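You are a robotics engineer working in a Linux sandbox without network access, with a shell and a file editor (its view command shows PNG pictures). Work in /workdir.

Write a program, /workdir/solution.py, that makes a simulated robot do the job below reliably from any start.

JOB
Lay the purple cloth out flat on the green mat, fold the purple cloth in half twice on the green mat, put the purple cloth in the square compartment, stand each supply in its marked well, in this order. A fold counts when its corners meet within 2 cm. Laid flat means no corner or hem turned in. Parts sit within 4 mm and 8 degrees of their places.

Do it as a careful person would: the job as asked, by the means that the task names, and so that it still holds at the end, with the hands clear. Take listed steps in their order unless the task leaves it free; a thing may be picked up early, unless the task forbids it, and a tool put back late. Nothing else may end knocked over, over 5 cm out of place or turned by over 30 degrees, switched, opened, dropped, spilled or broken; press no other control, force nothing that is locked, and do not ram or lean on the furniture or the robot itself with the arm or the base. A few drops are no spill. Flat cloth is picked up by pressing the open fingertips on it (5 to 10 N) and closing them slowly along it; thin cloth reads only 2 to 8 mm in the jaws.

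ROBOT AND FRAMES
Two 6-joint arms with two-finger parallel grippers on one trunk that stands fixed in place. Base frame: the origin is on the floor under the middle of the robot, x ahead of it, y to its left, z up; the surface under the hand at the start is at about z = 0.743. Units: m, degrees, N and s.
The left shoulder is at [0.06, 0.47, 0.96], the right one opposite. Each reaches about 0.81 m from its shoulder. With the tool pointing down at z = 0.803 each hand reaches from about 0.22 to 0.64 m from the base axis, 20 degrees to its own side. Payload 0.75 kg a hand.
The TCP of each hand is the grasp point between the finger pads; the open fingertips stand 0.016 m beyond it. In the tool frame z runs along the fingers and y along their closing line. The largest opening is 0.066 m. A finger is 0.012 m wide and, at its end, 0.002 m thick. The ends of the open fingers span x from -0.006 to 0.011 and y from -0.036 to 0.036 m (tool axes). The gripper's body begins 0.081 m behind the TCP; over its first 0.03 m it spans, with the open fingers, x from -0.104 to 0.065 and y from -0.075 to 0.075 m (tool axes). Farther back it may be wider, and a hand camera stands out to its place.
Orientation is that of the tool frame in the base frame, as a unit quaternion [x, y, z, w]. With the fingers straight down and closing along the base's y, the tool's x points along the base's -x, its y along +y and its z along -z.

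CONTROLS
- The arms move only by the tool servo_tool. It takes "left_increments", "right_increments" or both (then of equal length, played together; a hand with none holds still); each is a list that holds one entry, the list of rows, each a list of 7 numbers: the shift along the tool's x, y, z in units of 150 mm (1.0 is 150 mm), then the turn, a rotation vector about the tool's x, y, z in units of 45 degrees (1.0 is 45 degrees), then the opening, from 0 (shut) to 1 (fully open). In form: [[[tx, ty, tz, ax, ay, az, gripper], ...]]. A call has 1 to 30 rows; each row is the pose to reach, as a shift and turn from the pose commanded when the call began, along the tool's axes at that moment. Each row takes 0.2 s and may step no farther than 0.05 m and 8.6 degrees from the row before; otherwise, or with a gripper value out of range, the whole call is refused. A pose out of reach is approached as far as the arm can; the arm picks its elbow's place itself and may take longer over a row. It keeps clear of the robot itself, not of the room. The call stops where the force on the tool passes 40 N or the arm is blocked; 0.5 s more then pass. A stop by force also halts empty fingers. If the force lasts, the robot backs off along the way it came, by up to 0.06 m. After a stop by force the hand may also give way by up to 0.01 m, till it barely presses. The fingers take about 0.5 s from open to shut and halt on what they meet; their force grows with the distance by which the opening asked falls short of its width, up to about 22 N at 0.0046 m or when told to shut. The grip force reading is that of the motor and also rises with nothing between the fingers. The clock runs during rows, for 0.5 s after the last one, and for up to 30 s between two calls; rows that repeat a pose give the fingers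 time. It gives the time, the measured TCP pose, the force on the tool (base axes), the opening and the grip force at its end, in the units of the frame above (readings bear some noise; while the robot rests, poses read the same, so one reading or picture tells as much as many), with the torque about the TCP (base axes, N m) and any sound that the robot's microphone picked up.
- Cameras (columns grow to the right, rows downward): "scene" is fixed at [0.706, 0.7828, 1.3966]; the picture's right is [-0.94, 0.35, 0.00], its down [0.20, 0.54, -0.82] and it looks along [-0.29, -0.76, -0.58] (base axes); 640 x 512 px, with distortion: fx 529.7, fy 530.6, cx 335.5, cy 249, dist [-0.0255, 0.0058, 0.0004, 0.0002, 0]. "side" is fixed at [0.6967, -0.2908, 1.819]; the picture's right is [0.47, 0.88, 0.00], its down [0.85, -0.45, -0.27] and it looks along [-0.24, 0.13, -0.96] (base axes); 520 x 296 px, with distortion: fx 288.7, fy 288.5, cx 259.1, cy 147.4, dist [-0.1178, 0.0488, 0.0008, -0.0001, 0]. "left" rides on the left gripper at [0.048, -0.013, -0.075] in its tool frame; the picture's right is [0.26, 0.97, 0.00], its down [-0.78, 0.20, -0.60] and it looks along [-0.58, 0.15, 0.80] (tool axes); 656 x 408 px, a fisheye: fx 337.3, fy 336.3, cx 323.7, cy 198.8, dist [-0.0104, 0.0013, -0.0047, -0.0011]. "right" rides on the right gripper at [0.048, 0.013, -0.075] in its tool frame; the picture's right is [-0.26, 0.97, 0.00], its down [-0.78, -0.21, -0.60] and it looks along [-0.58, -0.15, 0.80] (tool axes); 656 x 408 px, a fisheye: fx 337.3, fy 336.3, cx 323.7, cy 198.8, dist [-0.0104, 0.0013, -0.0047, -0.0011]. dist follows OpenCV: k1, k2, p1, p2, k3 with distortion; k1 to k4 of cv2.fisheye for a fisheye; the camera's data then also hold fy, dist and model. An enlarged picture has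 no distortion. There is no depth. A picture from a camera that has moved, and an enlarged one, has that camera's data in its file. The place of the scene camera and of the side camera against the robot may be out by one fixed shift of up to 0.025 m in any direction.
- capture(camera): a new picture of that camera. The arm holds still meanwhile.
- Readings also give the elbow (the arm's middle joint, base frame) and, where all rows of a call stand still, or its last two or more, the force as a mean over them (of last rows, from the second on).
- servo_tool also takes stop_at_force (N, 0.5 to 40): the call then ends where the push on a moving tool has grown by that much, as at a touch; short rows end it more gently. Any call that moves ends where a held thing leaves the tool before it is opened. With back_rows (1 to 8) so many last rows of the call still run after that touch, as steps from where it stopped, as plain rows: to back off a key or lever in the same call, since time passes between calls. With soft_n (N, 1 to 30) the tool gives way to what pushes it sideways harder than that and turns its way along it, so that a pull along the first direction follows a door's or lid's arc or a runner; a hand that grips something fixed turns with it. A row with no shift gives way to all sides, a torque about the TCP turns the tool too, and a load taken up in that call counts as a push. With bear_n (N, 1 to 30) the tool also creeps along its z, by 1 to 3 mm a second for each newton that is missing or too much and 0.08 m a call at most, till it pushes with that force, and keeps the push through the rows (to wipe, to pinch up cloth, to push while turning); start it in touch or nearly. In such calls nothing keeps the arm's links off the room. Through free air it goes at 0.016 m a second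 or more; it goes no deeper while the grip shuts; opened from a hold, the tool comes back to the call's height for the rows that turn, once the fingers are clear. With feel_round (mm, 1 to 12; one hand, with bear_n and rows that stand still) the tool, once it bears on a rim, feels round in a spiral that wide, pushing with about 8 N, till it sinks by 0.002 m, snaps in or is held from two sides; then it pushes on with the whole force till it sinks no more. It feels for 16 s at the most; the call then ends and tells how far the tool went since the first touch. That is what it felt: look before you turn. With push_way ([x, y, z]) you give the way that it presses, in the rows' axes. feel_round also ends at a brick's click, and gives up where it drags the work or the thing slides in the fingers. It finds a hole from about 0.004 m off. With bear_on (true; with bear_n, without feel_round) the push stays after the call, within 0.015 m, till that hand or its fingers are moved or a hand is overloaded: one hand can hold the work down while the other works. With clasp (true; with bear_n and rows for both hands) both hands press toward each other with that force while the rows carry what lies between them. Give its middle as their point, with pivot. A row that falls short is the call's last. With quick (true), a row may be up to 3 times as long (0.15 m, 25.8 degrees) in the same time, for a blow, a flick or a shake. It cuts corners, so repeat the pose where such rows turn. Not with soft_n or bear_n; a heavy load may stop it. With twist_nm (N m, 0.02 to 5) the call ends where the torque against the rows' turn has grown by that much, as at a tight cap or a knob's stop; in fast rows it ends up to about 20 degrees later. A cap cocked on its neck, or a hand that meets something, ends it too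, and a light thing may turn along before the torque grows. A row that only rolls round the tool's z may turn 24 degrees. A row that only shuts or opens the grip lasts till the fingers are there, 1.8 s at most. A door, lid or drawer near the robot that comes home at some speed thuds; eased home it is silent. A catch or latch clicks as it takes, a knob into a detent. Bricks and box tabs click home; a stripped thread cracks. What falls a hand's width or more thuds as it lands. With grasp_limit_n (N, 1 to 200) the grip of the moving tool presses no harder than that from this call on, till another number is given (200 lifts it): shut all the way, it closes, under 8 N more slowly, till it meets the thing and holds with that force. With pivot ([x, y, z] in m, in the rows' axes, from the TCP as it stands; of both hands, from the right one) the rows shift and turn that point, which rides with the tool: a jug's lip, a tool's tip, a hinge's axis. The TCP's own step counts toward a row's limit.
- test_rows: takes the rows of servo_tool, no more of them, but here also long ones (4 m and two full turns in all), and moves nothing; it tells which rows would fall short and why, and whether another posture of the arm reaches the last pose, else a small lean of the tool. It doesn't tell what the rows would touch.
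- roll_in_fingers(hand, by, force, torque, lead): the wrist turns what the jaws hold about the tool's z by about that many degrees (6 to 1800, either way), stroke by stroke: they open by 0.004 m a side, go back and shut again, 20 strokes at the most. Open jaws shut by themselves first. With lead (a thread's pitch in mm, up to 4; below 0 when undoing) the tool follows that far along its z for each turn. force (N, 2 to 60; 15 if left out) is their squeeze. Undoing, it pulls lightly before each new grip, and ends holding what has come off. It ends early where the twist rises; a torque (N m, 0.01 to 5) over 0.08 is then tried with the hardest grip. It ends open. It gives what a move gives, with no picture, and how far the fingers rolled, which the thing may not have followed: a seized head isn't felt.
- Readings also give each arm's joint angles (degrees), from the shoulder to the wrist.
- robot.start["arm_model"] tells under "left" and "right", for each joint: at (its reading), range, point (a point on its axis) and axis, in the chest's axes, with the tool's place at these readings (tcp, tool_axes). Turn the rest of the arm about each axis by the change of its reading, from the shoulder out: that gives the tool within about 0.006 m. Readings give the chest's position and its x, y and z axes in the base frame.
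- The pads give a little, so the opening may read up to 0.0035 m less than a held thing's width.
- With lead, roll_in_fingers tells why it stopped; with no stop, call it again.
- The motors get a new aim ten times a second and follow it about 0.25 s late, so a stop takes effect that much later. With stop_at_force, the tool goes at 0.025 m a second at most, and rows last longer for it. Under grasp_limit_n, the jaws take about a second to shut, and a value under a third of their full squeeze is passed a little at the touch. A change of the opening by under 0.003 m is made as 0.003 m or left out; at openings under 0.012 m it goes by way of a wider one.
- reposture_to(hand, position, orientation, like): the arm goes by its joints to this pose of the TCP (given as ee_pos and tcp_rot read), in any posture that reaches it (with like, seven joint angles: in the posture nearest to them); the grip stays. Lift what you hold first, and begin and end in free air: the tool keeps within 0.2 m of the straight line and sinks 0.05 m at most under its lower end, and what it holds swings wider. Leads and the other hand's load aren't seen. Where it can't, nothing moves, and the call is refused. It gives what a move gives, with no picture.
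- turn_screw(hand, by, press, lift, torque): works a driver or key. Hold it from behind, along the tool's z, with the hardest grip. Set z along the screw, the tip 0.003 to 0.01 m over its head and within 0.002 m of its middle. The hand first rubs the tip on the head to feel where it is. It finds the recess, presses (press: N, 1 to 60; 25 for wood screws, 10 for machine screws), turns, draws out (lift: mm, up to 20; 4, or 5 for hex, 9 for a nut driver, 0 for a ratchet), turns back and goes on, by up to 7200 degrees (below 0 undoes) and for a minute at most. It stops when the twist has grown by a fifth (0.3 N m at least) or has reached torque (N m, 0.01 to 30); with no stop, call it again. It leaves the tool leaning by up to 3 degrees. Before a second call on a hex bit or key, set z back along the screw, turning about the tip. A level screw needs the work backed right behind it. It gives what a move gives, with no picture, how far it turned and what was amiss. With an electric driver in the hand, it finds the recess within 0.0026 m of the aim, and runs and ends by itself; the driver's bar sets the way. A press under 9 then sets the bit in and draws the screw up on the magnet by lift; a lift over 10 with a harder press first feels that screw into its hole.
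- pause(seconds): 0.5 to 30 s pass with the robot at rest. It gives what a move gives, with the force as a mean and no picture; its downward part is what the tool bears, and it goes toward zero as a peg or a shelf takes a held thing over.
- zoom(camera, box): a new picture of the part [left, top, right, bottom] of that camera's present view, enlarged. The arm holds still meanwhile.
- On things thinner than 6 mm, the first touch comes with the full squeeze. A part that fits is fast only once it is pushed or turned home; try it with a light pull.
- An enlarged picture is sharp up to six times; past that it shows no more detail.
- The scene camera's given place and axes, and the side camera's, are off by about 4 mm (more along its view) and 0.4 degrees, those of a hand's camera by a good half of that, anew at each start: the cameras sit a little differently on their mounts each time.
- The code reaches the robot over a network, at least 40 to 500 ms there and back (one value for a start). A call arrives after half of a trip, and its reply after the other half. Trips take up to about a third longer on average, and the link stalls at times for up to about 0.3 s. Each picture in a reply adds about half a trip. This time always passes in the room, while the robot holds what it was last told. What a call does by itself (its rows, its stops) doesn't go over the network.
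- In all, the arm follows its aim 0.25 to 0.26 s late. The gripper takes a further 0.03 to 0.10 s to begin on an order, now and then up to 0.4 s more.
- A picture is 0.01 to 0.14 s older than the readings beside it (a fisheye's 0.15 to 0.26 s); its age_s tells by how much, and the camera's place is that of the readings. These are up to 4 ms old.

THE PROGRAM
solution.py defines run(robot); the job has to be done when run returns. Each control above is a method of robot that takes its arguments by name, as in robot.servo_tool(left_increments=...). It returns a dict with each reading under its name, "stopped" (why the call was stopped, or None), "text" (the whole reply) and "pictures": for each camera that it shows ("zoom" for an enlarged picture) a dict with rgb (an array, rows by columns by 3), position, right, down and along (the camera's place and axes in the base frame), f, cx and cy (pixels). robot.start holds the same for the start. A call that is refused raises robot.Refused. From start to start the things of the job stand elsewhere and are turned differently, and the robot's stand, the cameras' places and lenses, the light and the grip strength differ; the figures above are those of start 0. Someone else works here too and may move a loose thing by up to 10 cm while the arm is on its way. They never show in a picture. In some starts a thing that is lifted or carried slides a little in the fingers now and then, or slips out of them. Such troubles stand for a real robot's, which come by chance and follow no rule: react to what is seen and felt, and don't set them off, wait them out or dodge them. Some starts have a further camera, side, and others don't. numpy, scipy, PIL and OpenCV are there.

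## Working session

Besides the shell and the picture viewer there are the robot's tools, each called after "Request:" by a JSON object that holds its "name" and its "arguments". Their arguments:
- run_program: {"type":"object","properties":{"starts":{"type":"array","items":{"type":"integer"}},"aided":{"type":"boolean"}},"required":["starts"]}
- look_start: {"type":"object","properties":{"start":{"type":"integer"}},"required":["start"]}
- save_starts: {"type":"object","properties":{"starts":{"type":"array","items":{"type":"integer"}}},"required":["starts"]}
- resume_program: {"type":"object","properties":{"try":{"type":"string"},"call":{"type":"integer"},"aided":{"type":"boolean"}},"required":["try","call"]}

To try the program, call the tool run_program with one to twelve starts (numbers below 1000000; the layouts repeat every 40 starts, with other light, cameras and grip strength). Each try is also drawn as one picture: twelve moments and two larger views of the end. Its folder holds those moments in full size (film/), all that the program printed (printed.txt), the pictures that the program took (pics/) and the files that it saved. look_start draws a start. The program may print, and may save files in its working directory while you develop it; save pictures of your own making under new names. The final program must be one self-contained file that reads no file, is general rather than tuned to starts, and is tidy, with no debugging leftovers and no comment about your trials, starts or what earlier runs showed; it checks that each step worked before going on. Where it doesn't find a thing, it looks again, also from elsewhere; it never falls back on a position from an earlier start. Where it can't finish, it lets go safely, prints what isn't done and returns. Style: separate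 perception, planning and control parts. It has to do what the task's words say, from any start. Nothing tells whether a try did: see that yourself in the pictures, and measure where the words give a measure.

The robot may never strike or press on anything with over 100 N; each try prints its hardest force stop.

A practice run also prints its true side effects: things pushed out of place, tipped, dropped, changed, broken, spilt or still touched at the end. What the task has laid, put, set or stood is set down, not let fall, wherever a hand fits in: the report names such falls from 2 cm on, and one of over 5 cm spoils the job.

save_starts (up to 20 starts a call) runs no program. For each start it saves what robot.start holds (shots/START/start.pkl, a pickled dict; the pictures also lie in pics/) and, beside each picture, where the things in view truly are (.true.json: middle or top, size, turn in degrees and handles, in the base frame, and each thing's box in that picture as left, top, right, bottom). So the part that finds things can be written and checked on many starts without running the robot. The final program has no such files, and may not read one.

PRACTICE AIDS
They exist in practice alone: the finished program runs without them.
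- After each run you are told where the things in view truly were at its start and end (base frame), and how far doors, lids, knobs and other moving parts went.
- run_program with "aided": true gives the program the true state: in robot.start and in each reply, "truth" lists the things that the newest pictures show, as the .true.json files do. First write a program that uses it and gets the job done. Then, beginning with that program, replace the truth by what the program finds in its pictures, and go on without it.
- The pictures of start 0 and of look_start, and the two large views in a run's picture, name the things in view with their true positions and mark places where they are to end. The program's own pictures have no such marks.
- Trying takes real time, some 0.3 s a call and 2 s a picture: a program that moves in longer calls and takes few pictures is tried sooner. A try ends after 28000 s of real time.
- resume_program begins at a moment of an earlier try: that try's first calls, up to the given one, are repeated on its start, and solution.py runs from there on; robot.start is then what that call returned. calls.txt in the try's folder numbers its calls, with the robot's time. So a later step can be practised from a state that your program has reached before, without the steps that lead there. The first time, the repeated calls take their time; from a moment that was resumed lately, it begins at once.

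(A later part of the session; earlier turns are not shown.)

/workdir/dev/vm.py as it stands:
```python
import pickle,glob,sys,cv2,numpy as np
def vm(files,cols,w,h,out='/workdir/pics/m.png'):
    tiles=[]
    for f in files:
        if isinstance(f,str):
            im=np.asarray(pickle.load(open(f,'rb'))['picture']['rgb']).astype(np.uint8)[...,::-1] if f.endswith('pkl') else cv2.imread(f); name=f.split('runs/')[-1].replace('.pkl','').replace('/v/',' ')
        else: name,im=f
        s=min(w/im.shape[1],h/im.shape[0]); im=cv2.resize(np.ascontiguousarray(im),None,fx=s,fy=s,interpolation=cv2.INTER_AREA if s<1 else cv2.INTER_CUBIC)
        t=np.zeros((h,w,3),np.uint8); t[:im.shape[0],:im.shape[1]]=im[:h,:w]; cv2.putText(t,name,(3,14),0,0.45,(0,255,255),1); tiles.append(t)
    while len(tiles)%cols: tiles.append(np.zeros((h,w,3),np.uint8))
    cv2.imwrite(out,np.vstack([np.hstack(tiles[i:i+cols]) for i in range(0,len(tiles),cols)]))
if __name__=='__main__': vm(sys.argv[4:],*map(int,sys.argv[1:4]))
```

Request:
{"name": "run_program", "arguments": {"starts": [8,9,10,11,12,13,14,15,16,17,18,19], "aided": true}}

```text
start 8: the program ran to its end; ended at 549 s after 204 calls; force stops 0; side effects: none; picture: runs/008_start8/film.png
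truly, at the start (base frame, m): purple cloth middle [0.662, 0.312, 0.761], its own corners [[0.601, 0.4, 0.741], [0.57, 0.289, 0.741], [0.581, 0.257, 0.742], [0.705, 0.332, 0.78]], 20% lying open; green mat top [0.525, -0.04, 0.743], turned -90.0 degrees; square compartment top [0.552, -0.395, 0.745], turned -90.0 degrees; small foam ball middle [0.385, 0.367, 0.762], turned -76.0 degrees; small glue pot middle [0.381, 0.285, 0.761], turned -175.0 degrees; blue pin tube middle [0.443, 0.372, 0.764], turned 106.0 degrees; red ribbon roll middle [0.349, 0.22, 0.755], turned -3.0 degrees; gold thread bobbin middle [0.491, 0.227, 0.76], turned 126.0 degrees
truly, at the end (base frame, m): purple cloth middle [0.435, 0.004, 0.749], its own corners [[0.604, -0.078, 0.747], [0.377, -0.165, 0.752], [0.501, 0.078, 0.753], [0.471, 0.157, 0.744]], 55% lying open; green mat top [0.525, -0.04, 0.743], turned -90.0 degrees; square compartment top [0.552, -0.395, 0.745], turned -90.0 degrees; small foam ball middle [0.385, 0.367, 0.762], turned -76.0 degrees; small glue pot middle [0.381, 0.285, 0.761], turned -175.0 degrees; blue pin tube middle [0.443, 0.372, 0.764], turned 106.0 degrees; red ribbon roll middle [0.349, 0.22, 0.755], turned -3.0 degrees; gold thread bobbin middle [0.491, 0.227, 0.76], turned 126.0 degrees; wooden kit case middle [0.51, -0.395, 0.752], turned -90.0 degrees

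start 9: the program ran to its end; ended at 454 s after 198 calls; force stops 2, the hardest at 41 N; side effects: none; picture: runs/008_start9/film.png
truly, at the start (base frame, m): purple cloth middle [0.543, 0.315, 0.764], its own corners [[0.48, 0.409, 0.741], [0.48, 0.29, 0.741], [0.474, 0.235, 0.743], [0.617, 0.385, 0.747]], 20% lying open; green mat top [0.425, -0.04, 0.743], turned -90.0 degrees; square compartment top [0.452, -0.395, 0.745], turned -90.0 degrees; small foam ball middle [0.387, 0.381, 0.762], turned -85.0 degrees; small glue pot middle [0.262, 0.223, 0.761], turned 122.0 degrees; blue pin tube middle [0.279, 0.403, 0.764], turned -134.0 degrees; red ribbon roll middle [0.391, 0.236, 0.755], turned 4.0 degrees; gold thread bobbin middle [0.299, 0.287, 0.76], turned -27.0 degrees
truly, at the end (base frame, m): purple cloth middle [0.423, -0.028, 0.747], its own corners [[0.263, 0.042, 0.744], [0.562, 0.081, 0.745], [0.531, -0.167, 0.744], [0.266, -0.176, 0.747]], 79% lying open; green mat top [0.425, -0.04, 0.743], turned -90.0 degrees; square compartment top [0.452, -0.395, 0.745], turned -90.0 degrees; small foam ball middle [0.387, 0.381, 0.762], turned -85.0 degrees; small glue pot middle [0.262, 0.223, 0.761], turned 122.0 degrees; blue pin tube middle [0.279, 0.403, 0.764], turned -134.0 degrees; red ribbon roll middle [0.391, 0.236, 0.755], turned 4.0 degrees; gold thread bobbin middle [0.299, 0.287, 0.76], turned -27.0 degrees; wooden kit case middle [0.41, -0.395, 0.752], turned -90.0 degrees

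start 10: the program ran to its end; ended at 379 s after 151 calls; force stops 0; side effects: none; picture: runs/008_start10/film.png
truly, at the start (base frame, m): purple cloth middle [0.503, 0.325, 0.763], its own corners [[0.413, 0.382, 0.741], [0.476, 0.288, 0.741], [0.489, 0.209, 0.741], [0.575, 0.387, 0.741]], 20% lying open; green mat top [0.425, -0.04, 0.743], turned -90.0 degrees; square compartment top [0.452, -0.395, 0.745], turned -90.0 degrees; small foam ball middle [0.294, 0.489, 0.762], turned -121.0 degrees; small glue pot middle [0.397, 0.433, 0.761], turned 137.0 degrees; blue pin tube middle [0.301, 0.234, 0.764], turned -55.0 degrees; red ribbon roll middle [0.364, 0.298, 0.755], turned 152.0 degrees; gold thread bobbin middle [0.402, 0.219, 0.76], turned 17.0 degrees; wooden kit case middle [0.41, -0.395, 0.752], turned -90.0 degrees
truly, at the end (base frame, m): purple cloth middle [0.385, -0.027, 0.746], its own corners [[0.283, -0.193, 0.744], [0.288, 0.114, 0.754], [0.373, 0.141, 0.753], [0.394, -0.186, 0.76]], 58% lying open; green mat top [0.425, -0.04, 0.743], turned -90.0 degrees; square compartment top [0.452, -0.395, 0.745], turned -90.0 degrees; small foam ball middle [0.294, 0.489, 0.762], turned -121.0 degrees; small glue pot middle [0.397, 0.433, 0.761], turned 137.0 degrees; blue pin tube middle [0.301, 0.234, 0.764], turned -55.0 degrees; red ribbon roll middle [0.364, 0.298, 0.755], turned 152.0 degrees; gold thread bobbin middle [0.402, 0.219, 0.76], turned 17.0 degrees; wooden kit case middle [0.41, -0.395, 0.752], turned -90.0 degrees

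start 11: the program ran to its end; ended at 495 s after 201 calls; force stops 1, the hardest at 40 N; side effects: none; picture: runs/008_start11/film.png
truly, at the start (base frame, m): purple cloth middle [0.594, 0.295, 0.759], its own corners [[0.511, 0.334, 0.741], [0.564, 0.255, 0.741], [0.56, 0.185, 0.741], [0.709, 0.331, 0.744]], 22% lying open; green mat top [0.475, -0.04, 0.743], turned -90.0 degrees; square compartment top [0.502, -0.395, 0.745], turned -90.0 degrees; small foam ball middle [0.413, 0.321, 0.762], turned -142.0 degrees; small glue pot middle [0.337, 0.242, 0.761], turned -37.0 degrees; blue pin tube middle [0.387, 0.401, 0.764], turned -7.0 degrees; red ribbon roll middle [0.402, 0.243, 0.755], turned 101.0 degrees; gold thread bobbin middle [0.311, 0.451, 0.76], turned -41.0 degrees
truly, at the end (base frame, m): purple cloth middle [0.394, -0.048, 0.75], its own corners [[0.286, -0.196, 0.752], [0.398, -0.177, 0.747], [0.398, 0.116, 0.765], [0.338, 0.116, 0.745]], 45% lying open; green mat top [0.475, -0.04, 0.743], turned -90.0 degrees; square compartment top [0.502, -0.395, 0.745], turned -90.0 degrees; small foam ball middle [0.413, 0.321, 0.762], turned -142.0 degrees; small glue pot middle [0.337, 0.242, 0.761], turned -37.0 degrees; blue pin tube middle [0.387, 0.401, 0.764], turned -7.0 degrees; red ribbon roll middle [0.402, 0.243, 0.755], turned 101.0 degrees; gold thread bobbin middle [0.311, 0.451, 0.76], turned -41.0 degrees; wooden kit case middle [0.46, -0.395, 0.752], turned -90.0 degrees

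start 12: the program ran to its end; ended at 238 s after 105 calls; force stops 0; side effects: none; picture: runs/008_start12/film.png
truly, at the start (base frame, m): purple cloth middle [0.514, 0.326, 0.765], its own corners [[0.457, 0.427, 0.741], [0.458, 0.29, 0.742], [0.453, 0.227, 0.741], [0.627, 0.386, 0.741]], 21% lying open; green mat top [0.425, -0.04, 0.743], turned -90.0 degrees; square compartment top [0.452, -0.395, 0.745], turned -90.0 degrees; small foam ball middle [0.309, 0.241, 0.762], turned -130.0 degrees; small glue pot middle [0.33, 0.482, 0.761], turned -60.0 degrees; blue pin tube middle [0.34, 0.319, 0.764], turned 73.0 degrees; red ribbon roll middle [0.296, 0.399, 0.755], turned -73.0 degrees; gold thread bobbin middle [0.468, 0.398, 0.76], turned 10.0 degrees
truly, at the end (base frame, m): purple cloth middle [0.497, -0.021, 0.756], its own corners [[0.46, -0.032, 0.744], [0.447, -0.035, 0.744], [0.562, 0.173, 0.762], [0.49, -0.133, 0.753]], 36% lying open; green mat top [0.425, -0.04, 0.743], turned -90.0 degrees; square compartment top [0.452, -0.395, 0.745], turned -90.0 degrees; small foam ball middle [0.309, 0.241, 0.762], turned -130.0 degrees; small glue pot middle [0.33, 0.482, 0.761], turned -60.0 degrees; blue pin tube middle [0.34, 0.319, 0.764], turned 73.0 degrees; red ribbon roll middle [0.296, 0.399, 0.755], turned -73.0 degrees; gold thread bobbin middle [0.468, 0.399, 0.76], turned 10.0 degrees; wooden kit case middle [0.41, -0.395, 0.752], turned -90.0 degrees

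start 13: the program ran to its end; ended at 379 s after 161 calls; force stops 0; side effects: none; picture: runs/008_start13/film.png
truly, at the start (base frame, m): purple cloth middle [0.631, 0.321, 0.764], its own corners [[0.537, 0.343, 0.741], [0.603, 0.273, 0.741], [0.602, 0.213, 0.741], [0.624, 0.372, 0.797]], 21% lying open; green mat top [0.525, -0.04, 0.743], turned -90.0 degrees; square compartment top [0.552, -0.395, 0.745], turned -90.0 degrees; small foam ball middle [0.424, 0.265, 0.762], turned -153.0 degrees; small glue pot middle [0.358, 0.413, 0.761], turned -144.0 degrees; blue pin tube middle [0.356, 0.215, 0.764], turned -71.0 degrees; red ribbon roll middle [0.538, 0.43, 0.755], turned 133.0 degrees; gold thread bobbin middle [0.459, 0.326, 0.76], turned -76.0 degrees; wooden kit case middle [0.51, -0.395, 0.752], turned -90.0 degrees
truly, at the end (base frame, m): purple cloth middle [0.529, -0.009, 0.754], its own corners [[0.483, -0.044, 0.749], [0.443, -0.172, 0.744], [0.471, 0.036, 0.745], [0.64, 0.154, 0.753]], 46% lying open; green mat top [0.525, -0.04, 0.743], turned -90.0 degrees; square compartment top [0.552, -0.395, 0.745], turned -90.0 degrees; small foam ball middle [0.424, 0.265, 0.762], turned -153.0 degrees; small glue pot middle [0.358, 0.413, 0.761], turned -144.0 degrees; blue pin tube middle [0.356, 0.215, 0.764], turned -71.0 degrees; red ribbon roll middle [0.538, 0.43, 0.755], turned 133.0 degrees; gold thread bobbin middle [0.459, 0.326, 0.76], turned -76.0 degrees; wooden kit case middle [0.51, -0.395, 0.752], turned -90.0 degrees

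start 14: the program ran to its end; ended at 573 s after 251 calls; force stops 0; side effects: none; picture: runs/008_start14/film.png
truly, at the start (base frame, m): purple cloth middle [0.535, 0.339, 0.762], its own corners [[0.461, 0.414, 0.741], [0.474, 0.298, 0.741], [0.497, 0.214, 0.745], [0.599, 0.393, 0.742]], 23% lying open; green mat top [0.425, -0.04, 0.743], turned -90.0 degrees; square compartment top [0.452, -0.395, 0.745], turned -90.0 degrees; small foam ball middle [0.349, 0.399, 0.762], turned -124.0 degrees; small glue pot middle [0.301, 0.244, 0.761], turned -148.0 degrees; blue pin tube middle [0.358, 0.304, 0.764], turned -113.0 degrees; red ribbon roll middle [0.257, 0.307, 0.755], turned -28.0 degrees; gold thread bobbin middle [0.402, 0.229, 0.76], turned 111.0 degrees
truly, at the end (base frame, m): purple cloth middle [0.375, -0.04, 0.75], its own corners [[0.43, -0.074, 0.761], [0.35, -0.21, 0.748], [0.552, -0.026, 0.751], [0.318, 0.177, 0.75]], 53% lying open; green mat top [0.425, -0.04, 0.743], turned -90.0 degrees; square compartment top [0.452, -0.395, 0.745], turned -90.0 degrees; small foam ball middle [0.349, 0.399, 0.762], turned -124.0 degrees; small glue pot middle [0.301, 0.244, 0.761], turned -148.0 degrees; blue pin tube middle [0.358, 0.304, 0.764], turned -113.0 degrees; red ribbon roll middle [0.257, 0.307, 0.755], turned -28.0 degrees; gold thread bobbin middle [0.402, 0.229, 0.76], turned 111.0 degrees; wooden kit case middle [0.41, -0.395, 0.752], turned -90.0 degrees

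start 15: the program ran to its end; ended at 229 s after 105 calls; force stops 0; side effects: none; picture: runs/008_start15/film.png
truly, at the start (base frame, m): purple cloth middle [0.577, 0.342, 0.762], its own corners [[0.468, 0.367, 0.741], [0.544, 0.296, 0.741], [0.546, 0.214, 0.741], [0.687, 0.444, 0.742]], 26% lying open; green mat top [0.475, -0.04, 0.743], turned -90.0 degrees; square compartment top [0.502, -0.395, 0.745], turned -90.0 degrees; small foam ball middle [0.419, 0.29, 0.762], turned -122.0 degrees; small glue pot middle [0.307, 0.323, 0.761], turned -1.0 degrees; blue pin tube middle [0.525, 0.445, 0.764], turned 122.0 degrees; red ribbon roll middle [0.329, 0.381, 0.755], turned 162.0 degrees; gold thread bobbin middle [0.338, 0.247, 0.76], turned 177.0 degrees; wooden kit case middle [0.46, -0.395, 0.752], turned -90.0 degrees
truly, at the end (base frame, m): purple cloth middle [0.357, -0.026, 0.752], its own corners [[0.349, 0.126, 0.762], [0.476, -0.002, 0.774], [0.402, -0.2, 0.772], [0.376, -0.057, 0.75]], 38% lying open; green mat top [0.475, -0.04, 0.743], turned -90.0 degrees; square compartment top [0.502, -0.395, 0.745], turned -90.0 degrees; small foam ball middle [0.419, 0.29, 0.762], turned -122.0 degrees; small glue pot middle [0.307, 0.323, 0.761], turned -1.0 degrees; blue pin tube middle [0.525, 0.445, 0.764], turned 122.0 degrees; red ribbon roll middle [0.329, 0.381, 0.755], turned 162.0 degrees; gold thread bobbin middle [0.338, 0.247, 0.76], turned 177.0 degrees; wooden kit case middle [0.46, -0.395, 0.752], turned -90.0 degrees

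start 16: the program ran to its end; ended at 233 s after 102 calls; force stops 0; side effects: none; picture: runs/008_start16/film.png
truly, at the start (base frame, m): purple cloth middle [0.54, 0.307, 0.763], its own corners [[0.445, 0.352, 0.741], [0.521, 0.269, 0.741], [0.531, 0.2, 0.741], [0.55, 0.385, 0.749]], 18% lying open; green mat top [0.425, -0.04, 0.743], turned -90.0 degrees; square compartment top [0.452, -0.395, 0.745], turned -90.0 degrees; small foam ball middle [0.347, 0.234, 0.762], turned -95.0 degrees; small glue pot middle [0.385, 0.477, 0.761], turned -5.0 degrees; blue pin tube middle [0.361, 0.298, 0.764], turned 30.0 degrees; red ribbon roll middle [0.281, 0.26, 0.755], turned -92.0 degrees; gold thread bobbin middle [0.356, 0.351, 0.76], turned -62.0 degrees
truly, at the end (base frame, m): purple cloth middle [0.54, 0.007, 0.755], its own corners [[0.461, -0.133, 0.754], [0.428, 0.028, 0.746], [0.574, 0.177, 0.762], [0.462, -0.012, 0.764]], 29% lying open; green mat top [0.425, -0.04, 0.743], turned -90.0 degrees; square compartment top [0.452, -0.395, 0.745], turned -90.0 degrees; small foam ball middle [0.347, 0.234, 0.762], turned -95.0 degrees; small glue pot middle [0.385, 0.477, 0.761], turned -5.0 degrees; blue pin tube middle [0.361, 0.298, 0.764], turned 30.0 degrees; red ribbon roll middle [0.281, 0.26, 0.755], turned -92.0 degrees; gold thread bobbin middle [0.356, 0.351, 0.76], turned -62.0 degrees; wooden kit case middle [0.41, -0.395, 0.752], turned -90.0 degrees

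start 17: the program ran to its end; ended at 254 s after 104 calls; force stops 0; side effects: none; picture: runs/008_start17/film.png
truly, at the start (base frame, m): purple cloth middle [0.533, 0.312, 0.766], its own corners [[0.482, 0.407, 0.741], [0.487, 0.288, 0.741], [0.468, 0.223, 0.741], [0.557, 0.383, 0.756]], 18% lying open; green mat top [0.425, -0.04, 0.743], turned -90.0 degrees; square compartment top [0.452, -0.395, 0.745], turned -90.0 degrees; small foam ball middle [0.276, 0.293, 0.762], turned -73.0 degrees; small glue pot middle [0.319, 0.213, 0.761], turned 55.0 degrees; blue pin tube middle [0.369, 0.327, 0.764], turned 68.0 degrees; red ribbon roll middle [0.387, 0.435, 0.755], turned 10.0 degrees; gold thread bobbin middle [0.379, 0.236, 0.76], turned 75.0 degrees
truly, at the end (base frame, m): purple cloth middle [0.417, -0.02, 0.747], its own corners [[0.578, -0.183, 0.744], [0.273, -0.187, 0.744], [0.257, 0.144, 0.755], [0.563, 0.139, 0.744]], 90% lying open; green mat top [0.425, -0.04, 0.743], turned -90.0 degrees; square compartment top [0.452, -0.395, 0.745], turned -90.0 degrees; small foam ball middle [0.276, 0.293, 0.762], turned -73.0 degrees; small glue pot middle [0.319, 0.213, 0.761], turned 55.0 degrees; blue pin tube middle [0.369, 0.327, 0.764], turned 68.0 degrees; red ribbon roll middle [0.387, 0.435, 0.755], turned 10.0 degrees; gold thread bobbin middle [0.379, 0.236, 0.76], turned 75.0 degrees; wooden kit case middle [0.41, -0.395, 0.752], turned -90.0 degrees

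start 18: the program ran to its end; ended at 381 s after 158 calls; force stops 0; side effects: none; picture: runs/008_start18/film.png
truly, at the start (base frame, m): purple cloth middle [0.526, 0.314, 0.766], its own corners [[0.434, 0.37, 0.742], [0.504, 0.278, 0.741], [0.518, 0.206, 0.741], [0.506, 0.384, 0.761]], 18% lying open; green mat top [0.425, -0.04, 0.743], turned -90.0 degrees; square compartment top [0.452, -0.395, 0.745], turned -90.0 degrees; small foam ball middle [0.385, 0.413, 0.762], turned 6.0 degrees; small glue pot middle [0.294, 0.254, 0.761], turned 85.0 degrees; blue pin tube middle [0.252, 0.442, 0.764], turned 50.0 degrees; red ribbon roll middle [0.381, 0.323, 0.755], turned -87.0 degrees; gold thread bobbin middle [0.408, 0.225, 0.76], turned -169.0 degrees; wooden kit case middle [0.41, -0.395, 0.752], turned -90.0 degrees
truly, at the end (base frame, m): purple cloth middle [0.36, -0.059, 0.75], its own corners [[0.505, -0.093, 0.744], [0.315, 0.155, 0.744], [0.506, -0.058, 0.753], [0.28, -0.199, 0.754]], 46% lying open; green mat top [0.425, -0.04, 0.743], turned -90.0 degrees; square compartment top [0.452, -0.395, 0.745], turned -90.0 degrees; small foam ball middle [0.385, 0.413, 0.762], turned 6.0 degrees; small glue pot middle [0.294, 0.254, 0.761], turned 85.0 degrees; blue pin tube middle [0.252, 0.442, 0.764], turned 50.0 degrees; red ribbon roll middle [0.381, 0.323, 0.755], turned -87.0 degrees; gold thread bobbin middle [0.408, 0.225, 0.76], turned -169.0 degrees; wooden kit case middle [0.41, -0.395, 0.752], turned -90.0 degrees

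start 19: the program ran to its end; ended at 554 s after 237 calls; force stops 0; side effects: none; picture: runs/008_start19/film.png
truly, at the start (base frame, m): purple cloth middle [0.547, 0.303, 0.761], its own corners [[0.446, 0.352, 0.741], [0.515, 0.26, 0.741], [0.519, 0.199, 0.741], [0.618, 0.382, 0.741]], 21% lying open; green mat top [0.425, -0.04, 0.743], turned -90.0 degrees; square compartment top [0.452, -0.395, 0.745], turned -90.0 degrees; small foam ball middle [0.409, 0.439, 0.762], turned -154.0 degrees; small glue pot middle [0.288, 0.367, 0.761], turned 132.0 degrees; blue pin tube middle [0.323, 0.223, 0.764], turned -137.0 degrees; red ribbon roll middle [0.298, 0.289, 0.755], turned -151.0 degrees; gold thread bobbin middle [0.378, 0.272, 0.76], turned -136.0 degrees
truly, at the end (base frame, m): purple cloth middle [0.428, -0.016, 0.746], its own corners [[0.589, -0.163, 0.762], [0.305, -0.174, 0.744], [0.283, 0.145, 0.744], [0.557, 0.141, 0.744]], 87% lying open; green mat top [0.425, -0.04, 0.743], turned -90.0 degrees; square compartment top [0.452, -0.395, 0.745], turned -90.0 degrees; small foam ball middle [0.409, 0.439, 0.762], turned -154.0 degrees; small glue pot middle [0.288, 0.367, 0.761], turned 132.0 degrees; blue pin tube middle [0.323, 0.223, 0.764], turned -137.0 degrees; red ribbon roll middle [0.298, 0.289, 0.755], turned -151.0 degrees; gold thread bobbin middle [0.378, 0.272, 0.76], turned -136.0 degrees; wooden kit case middle [0.41, -0.395, 0.752], turned -90.0 degrees
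```

```bash
cd /workdir/runs; grep RES 008_*/log.txt | sed 's/008_start//; s/\/log.txt:\[#/ /; s/ [0-9]*s r[0-9]*\] RES//; s/[(),]//g' | sort -k3 | cut -c1-170; grep REPLY 008_*/log.txt | grep -v "left the tool" | cut -c1-190; grep -c "left the tool" 008_*/log.txt | cut -d: -f2 | xargs; cd ..; python3 - <<'E'
import sys,glob,cv2; sys.path.insert(0,'dev')
from vm import vm
fs=sorted(glob.glob('runs/008_*/d_*_[SF]_*.png'),key=lambda f:f.split('/')[-1][6:])
vm([(f.split('start')[1].replace('/d_',' ')[:-4],cv2.imread(f)[40:-40,40:-40]) for f in fs],7,270,270)
E
```

```text
9 105 F_cross36_t0_z12 [0.0035 [18 17 8] 0.0026 [22 -18 0]] miss [[27 -41 7] [33 -2 26]] moved [[-1 -1] [3 2]]
18 73 F_diag36_t0_z12 [0.0018 [18 19 -5] 0.0018 [15 -4 -5]] miss [[34 -9 4] [28 15 3]] moved [[1 -1] [-27 6]]
14 86 F_diag36_t0_z12 [0.0018 [2 11 -10] 0.0024 [6 -2 -7]] miss [[20 1 8] [29 17 5]] moved [[-4 9] [-6 0]]
11 183 F_diag36_t0_z12 [0.0019 [1 15 0] 0.0019 [17 -6 -6]] miss [[28 10 3] [64 29 2]] moved [[-18 -1] [9 4]]
9 138 F_diag36_t35_z14 [0.0019 [3 12 -10] 0.0022 [5 -8 -8]] miss [[60 -15 2] [43 6 5]] moved [[-1 3] [7 1]]
11 76 F_dout42_t0_z12 [0.0034 [1 -1 5] 0.0027 [1 0 -2]] miss [[35 -18 3] [24 4 6]] moved [[2 -4] [-3 -1]]
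11 201 F_dout42_t35_z14 [0.0021 [3 -3 -3] 0.0027 [11 8 -4]] miss [[14 -4 21] [63 8 3]] moved [[-27 -5] [26 -8]]
14 104 F_dout42_t35_z14 [0.0021 [3 -4 -3] 0.0024 [1 -1 -2]] miss [[34 -10 4] [35 9 14]] moved [[-1 2] [5 1]]
8 79 F_dout42_t35_z30 [0.0023 [2 -1 -4] 0.0021 [2 4 -1]] miss [[33 -6 4] [40 3 9]] moved [[4 -1] [3 -3]]
10 119 F_x30_t0_z12 [0.0022 [0 12 -2] 0.0015 [12 -19 -7]] miss [[-2 -2 19] [-22 2 2]] moved [[11 -8] [2 -7]]
8 114 F_x30_t35_z14 [0.0018 [8 9 -6] 0.0021 [8 -12 -10]] miss [[32 -9 4] [36 1 6]] moved [[0 4] [-3 9]]
11 124 F_x30_t35_z30 [0.0021 [2 18 -8] 0.0023 [15 -18 7]] miss [[53 5 6] [19 -2 5]] moved [[6 -1] [0 -1]]
19 114 F_x30_t35_z30 [0.0023 [11 14 -5] 0.0029 [18 -3 -8]] miss [[50 -12 1] [50 13 21]] moved [[1 3] [11 3]]
11 141 F_x42_t0_z12 [0.003 [0 16 -3] 0.0026 [17 -15 3]] miss [[38 4 13] [49 11 12]] moved [[-15 0] [-1 -2]]
19 133 F_x42_t0_z12 [0.003 [14 14 -4] 0.0022 [11 -16 -8]] miss [[44 -4 4] [37 -5 8]] moved [[0 0] [-2 0]]
10 139 F_x42_t35_z14 [0.0025 [0 16 -3] 0.0028 [13 -14 -7]] miss [[30 -1 11] [46 7 18]] moved [[19 -10] [7 -7]]
11 159 F_xout36_t35_z14 [0.0027 [-2 16 1] 0.01 [5 -16 -5]] miss [[23 13 11] [35 17 -3]] moved [[1 -2] [0 0]]
19 169 F_xout36_t35_z14 [0.0038 [1 12 0] 0.0022 [-1 -10 -3]] miss [[27 -10 -8] [108 3 14]] moved [[18 -16] [3 -11]]
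13 79 F_xout36_t35_z30 [0.002 [-3 2 -4] 0.0023 [-2 -14 -2]] miss [[-8 -14 7] [15 -3 20]] moved [[-5 -3] [4 0]]
11 93 F_y32_t35_z14 [0.002 [9 21 -11] 0.0022 [15 -27 -2]] miss [[29 -7 17] [57 8 4]] moved [[1 -7] [-14 7]]
14 115 S_cross36_iron [0.0012 [-6 5 16] 0.0024 [-19 -24 4]] short [138 142] 0.46
8 105 S_cross36_iron [0.0026 [-24 8 3] 0.0026 [-15 -20 8]] short [2 44] 0.94
18 65 S_diag36_high [0.0018 [-5 15 1] 0.003 [-17 -5 -12]] short [54 49] 0.84
10 66 S_diag36_iron [0.0022 [-10 11 -11] 0.0022 [-11 -10 -7]] short [21 108] 0.82
11 174 S_diag36_low [0.0023 [-16 16 -12] 0.0025 [1 -16 -2]] short [57 -2] 0.96
14 158 S_diag36_tilt [0.0027 [-5 12 3] 0.0021 [-23 2 -12]] short [30 59] 0.91
19 89 S_dout42_high [0.0022 [-23 -9 9] 0.0025 [0 3 -10]] short [-7 35] 0.94
11 193 S_dout42_high [0.0024 [2 1 2] 0.003 [2 -2 11]] short [55 6] 0.95
11 68 S_dout42_iron [0.0029 [9 9 29] 0.0025 [0 -1 0]] short [-8 47] 0.97
18 83 S_dout42_iron [0.0046 [2 1 -3] 0.0025 [-8 -4 -10]] short [157 128] 0.57
8 130 S_dout42_low [0.0018 [2 3 3] 0.0026 [1 -1 6]] short [303 82] 0.45
14 177 S_dout42_low [0.003 [-2 -1 0] 0.0018 [-13 3 -4]] short [190 183] 0.34
9 95 S_dout42_tilt [0.0026 [-1 -5 -9] 0.0026 [1 1 -6]] short [78 81] 0.81
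9 148 S_x30_high [0.0022 [-23 15 0] 0.0013 [2 -16 -1]] short [128 128] 0.42
11 104 S_x30_low [0.0162 [-48 23 7] 0.0153 [-17 -17 -1]] short [59 135] 0.73
19 126 S_x30_tilt [0.0011 [6 21 -12] 0.0025 [-9 -19 -7]] short [13 29] 0.89
13 71 S_x30_tilt [0.002 [-27 20 -6] 0.0017 [-3 -8 -9]] short [17 59] 0.87
11 133 S_x42_high [0.0022 [-13 13 -10] 0.0027 [-8 -19 -6]] short [32 14] 0.91
10 101 S_x42_iron [0.0022 [-25 7 -13] 0.0022 [-6 -6 -3]] short [23 246] 0.67
19 143 S_x42_low [0.0018 [-6 4 -10] 0.0023 [-9 5 -13]] short [55 85] 0.77
14 79 S_x42_low [0.0024 [-21 11 -2] 0.0027 [0 -15 -15]] short [18 9] 0.9
8 59 S_x42_low [0.0026 [-20 13 -8] 0.0021 [-24 -24 -9]] short [70 64] 0.77
13 89 S_x42_low [0.0026 [-8 23 -1] 0.0026 [9 -13 -1]] short [151 151] 0.52
8 88 S_xout36_high [0.0023 [0 15 2] 0.0021 [0 -5 23]] short [28 37] 0.9
14 95 S_xout36_high [0.0024 [-12 8 9] 0.0024 [0 -8 2]] short [5 -2] 0.98
19 179 S_xout36_high [0.0043 [1 10 14] 0.0014 [-2 -12 -7]] short [153 238] 0.39
11 151 S_xout36_iron [0.0026 [-3 21 -8] 0.0027 [2 -15 4]] short [17 -1] 0.98
9 64 S_xout36_low [0.0026 [-1 23 -5] 0.0022 [7 -6 -13]] short [35 53] 0.87
10 131 S_xout36_tilt [0.0022 [-1 11 7] 0.0022 [1 -13 0]] short [7 -8] 0.95
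19 106 S_y32_iron [0.0019 [-16 -1 0] 0.002 [-31 -16 -9]] short [18 9] 0.91
9 115 S_y32_low [0.0019 [-12 26 -7] 0.0022 [-13 -39 7]] short [113 113] 0.7
11 86 S_y32_tilt [0.0024 [-19 13 -10] 0.0016 [-30 -7 -10]] short [68 74] 0.88
19 235 pinchfail far cross 0.036 [0.0 [17 14 -21] 0.002 [11 -4 16]]
10 71 pinchfail far cross 0.036 [0.0022 [19 14 2] 0.0 [32 -10 -10]]
9 175 pinchfail far dout 0.042 [0.0032 [-3 3 -17] 0.0 [7 -4 -7]]
14 162 pinchfail far x 0.03 [0.0 [37 17 -8] 0.0024 [13 -13 -2]]
9 69 pinchfail far x 0.03 [0.0 [39 8 -7] 0.0026 [11 -18 -10]]
19 94 pinchfail far y 0.032 [0.0 [20 17 -4] 0.0086 [13 -15 -3]]
14 144 pinchfail far y 0.032 [0.0 [7 36 -63] 0.0021 [-1 -17 -12]]
8 93 pinchfail far y 0.032 [0.0021 [13 34 -4] 0.0 [17 -28 -19]]
9 75 pinchfail near cross 0.036 [0.0 [-14 8 -12] 0.0026 [-16 -19 -9]]
10 55 pinchfail near cross 0.036 [0.0 [-16 2 -10] 0.0022 [-11 -23 4]]
10 143 pinchfail near cross 0.036 [0.0 [-21 11 1] 0.0022 [-19 -16 9]]
11 164 pinchfail near cross 0.036 [0.0 [-23 16 -19] 0.0027 [-22 -12 7]]
9 194 pinchfail near cross 0.036 [0.0019 [-26 5 -7] 0.0 [-26 0 -11]]
9 82 pinchfail near diag 0.036 [0.0 [-11 12 -8] 0.0 [-17 -16 -12]]
11 58 pinchfail near diag 0.036 [0.0 [-18 20 3] 0.0026 [-6 -7 -4]]
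8 119 pinchfail near diag 0.036 [0.0 [-20 21 -4] 0.0021 [-18 -16 -11]]
10 149 pinchfail near diag 0.036 [0.0025 [-13 7 3] 0.0 [-24 -28 -14]]
10 78 pinchfail near dout 0.042 [0.0028 [-2 -5 2] 0.0 [6 -8 -8]]
14 68 pinchfail near x 0.03 [0.0 [-17 0 -2] 0.0024 [1 -14 -2]]
10 90 pinchfail near x 0.03 [0.0019 [-26 4 -13] 0.0 [2 -13 -7]]
9 180 pinchfail near x 0.042 [0.0416 [-38 -8 -66] 0.0422 [-31 10 -59]]
9 185 pinchfail near xout 0.036 [0.0358 [-19 -7 -82] 0.0362 [-15 5 -75]]
13 60 pinchfail near y 0.032 [0.0 [-15 3 -6] 0.002 [-18 -31 -1]]
10 84 pinchfail near y 0.032 [0.0 [-21 14 -13] 0.0019 [-8 -16 -2]]
008_start10/log.txt:[#126 319s r1029] REPLY servo_tool ["right hand out of reach, approached as far as the arm can: row 14 (row 14: the arm would meet the robot's body; short by 0.011 m and 
008_start10/log.txt:[#127 320s r1034] REPLY servo_tool ["right hand out of reach, approached as far as the arm can: row 1 (row 1: the arm would meet the robot's body; short by 0.021 m and 2.
008_start11/log.txt:[#26 34s r89] REPLY servo_tool ['stopped in row 4 (left hand): the force on the tool passed its limit at 40 N (the readings are from after the stop); the commanded pose i
008_start14/log.txt:[#153 333s r1106] REPLY servo_tool ["left hand out of reach, approached as far as the arm can: row 13 (row 13: the arm would meet the robot's body; short by 0.012 m and 0
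008_start14/log.txt:[#154 334s r1111] REPLY servo_tool ["left hand out of reach, approached as far as the arm can: row 1 (row 1: the arm would meet the robot's body; short by 0.014 m and 0.0
008_start19/log.txt:[#122 262s r894] REPLY servo_tool ["left hand out of reach, approached as far as the arm can: row 4 (row 4: the arm would meet the robot's body; short by 0.016 m and 0.0 
008_start19/log.txt:[#165 363s r1171] REPLY servo_tool ["right hand out of reach, approached as far as the arm can: row 5 (row 5: the arm would meet the robot's body; short by 0.019 m and 0.
008_start9/log.txt:[#90 199s r712] REPLY servo_tool ["left hand out of reach, approached as far as the arm can: row 13 (row 13: the arm would meet the robot's body; short by 0.024 m and 0.0 
008_start9/log.txt:[#91 200s r716] REPLY servo_tool ["left hand out of reach, approached as far as the arm can: row 1 (row 1: the arm would meet the robot's body; short by 0.027 m and 0.0 de
008_start9/log.txt:[#99 216s r747] REPLY servo_tool ['left hand out of reach, approached as far as the arm can: row 7 (row 7: joint 2 at its end (1 is at the shoulder); short by 0.003 m and 
008_start9/log.txt:[#134 299s r1026] REPLY servo_tool ["right hand out of reach, approached as far as the arm can: row 5 (row 5: the arm would meet the robot's body; short by 0.014 m and 0.0
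008_start9/log.txt:[#180 413s r1354] REPLY servo_tool ['stopped in row 16 (left hand): the force on the tool passed its limit at 41 N (the readings are from after the stop) (hand on the othe
008_start9/log.txt:[#185 424s r1366] REPLY servo_tool ['stopped in row 15 (right hand): the force on the tool passed its limit at 40 N (the readings are from after the stop) (hand on the oth
0 1 2 3 6 1 2 2 3 3 1 3
```

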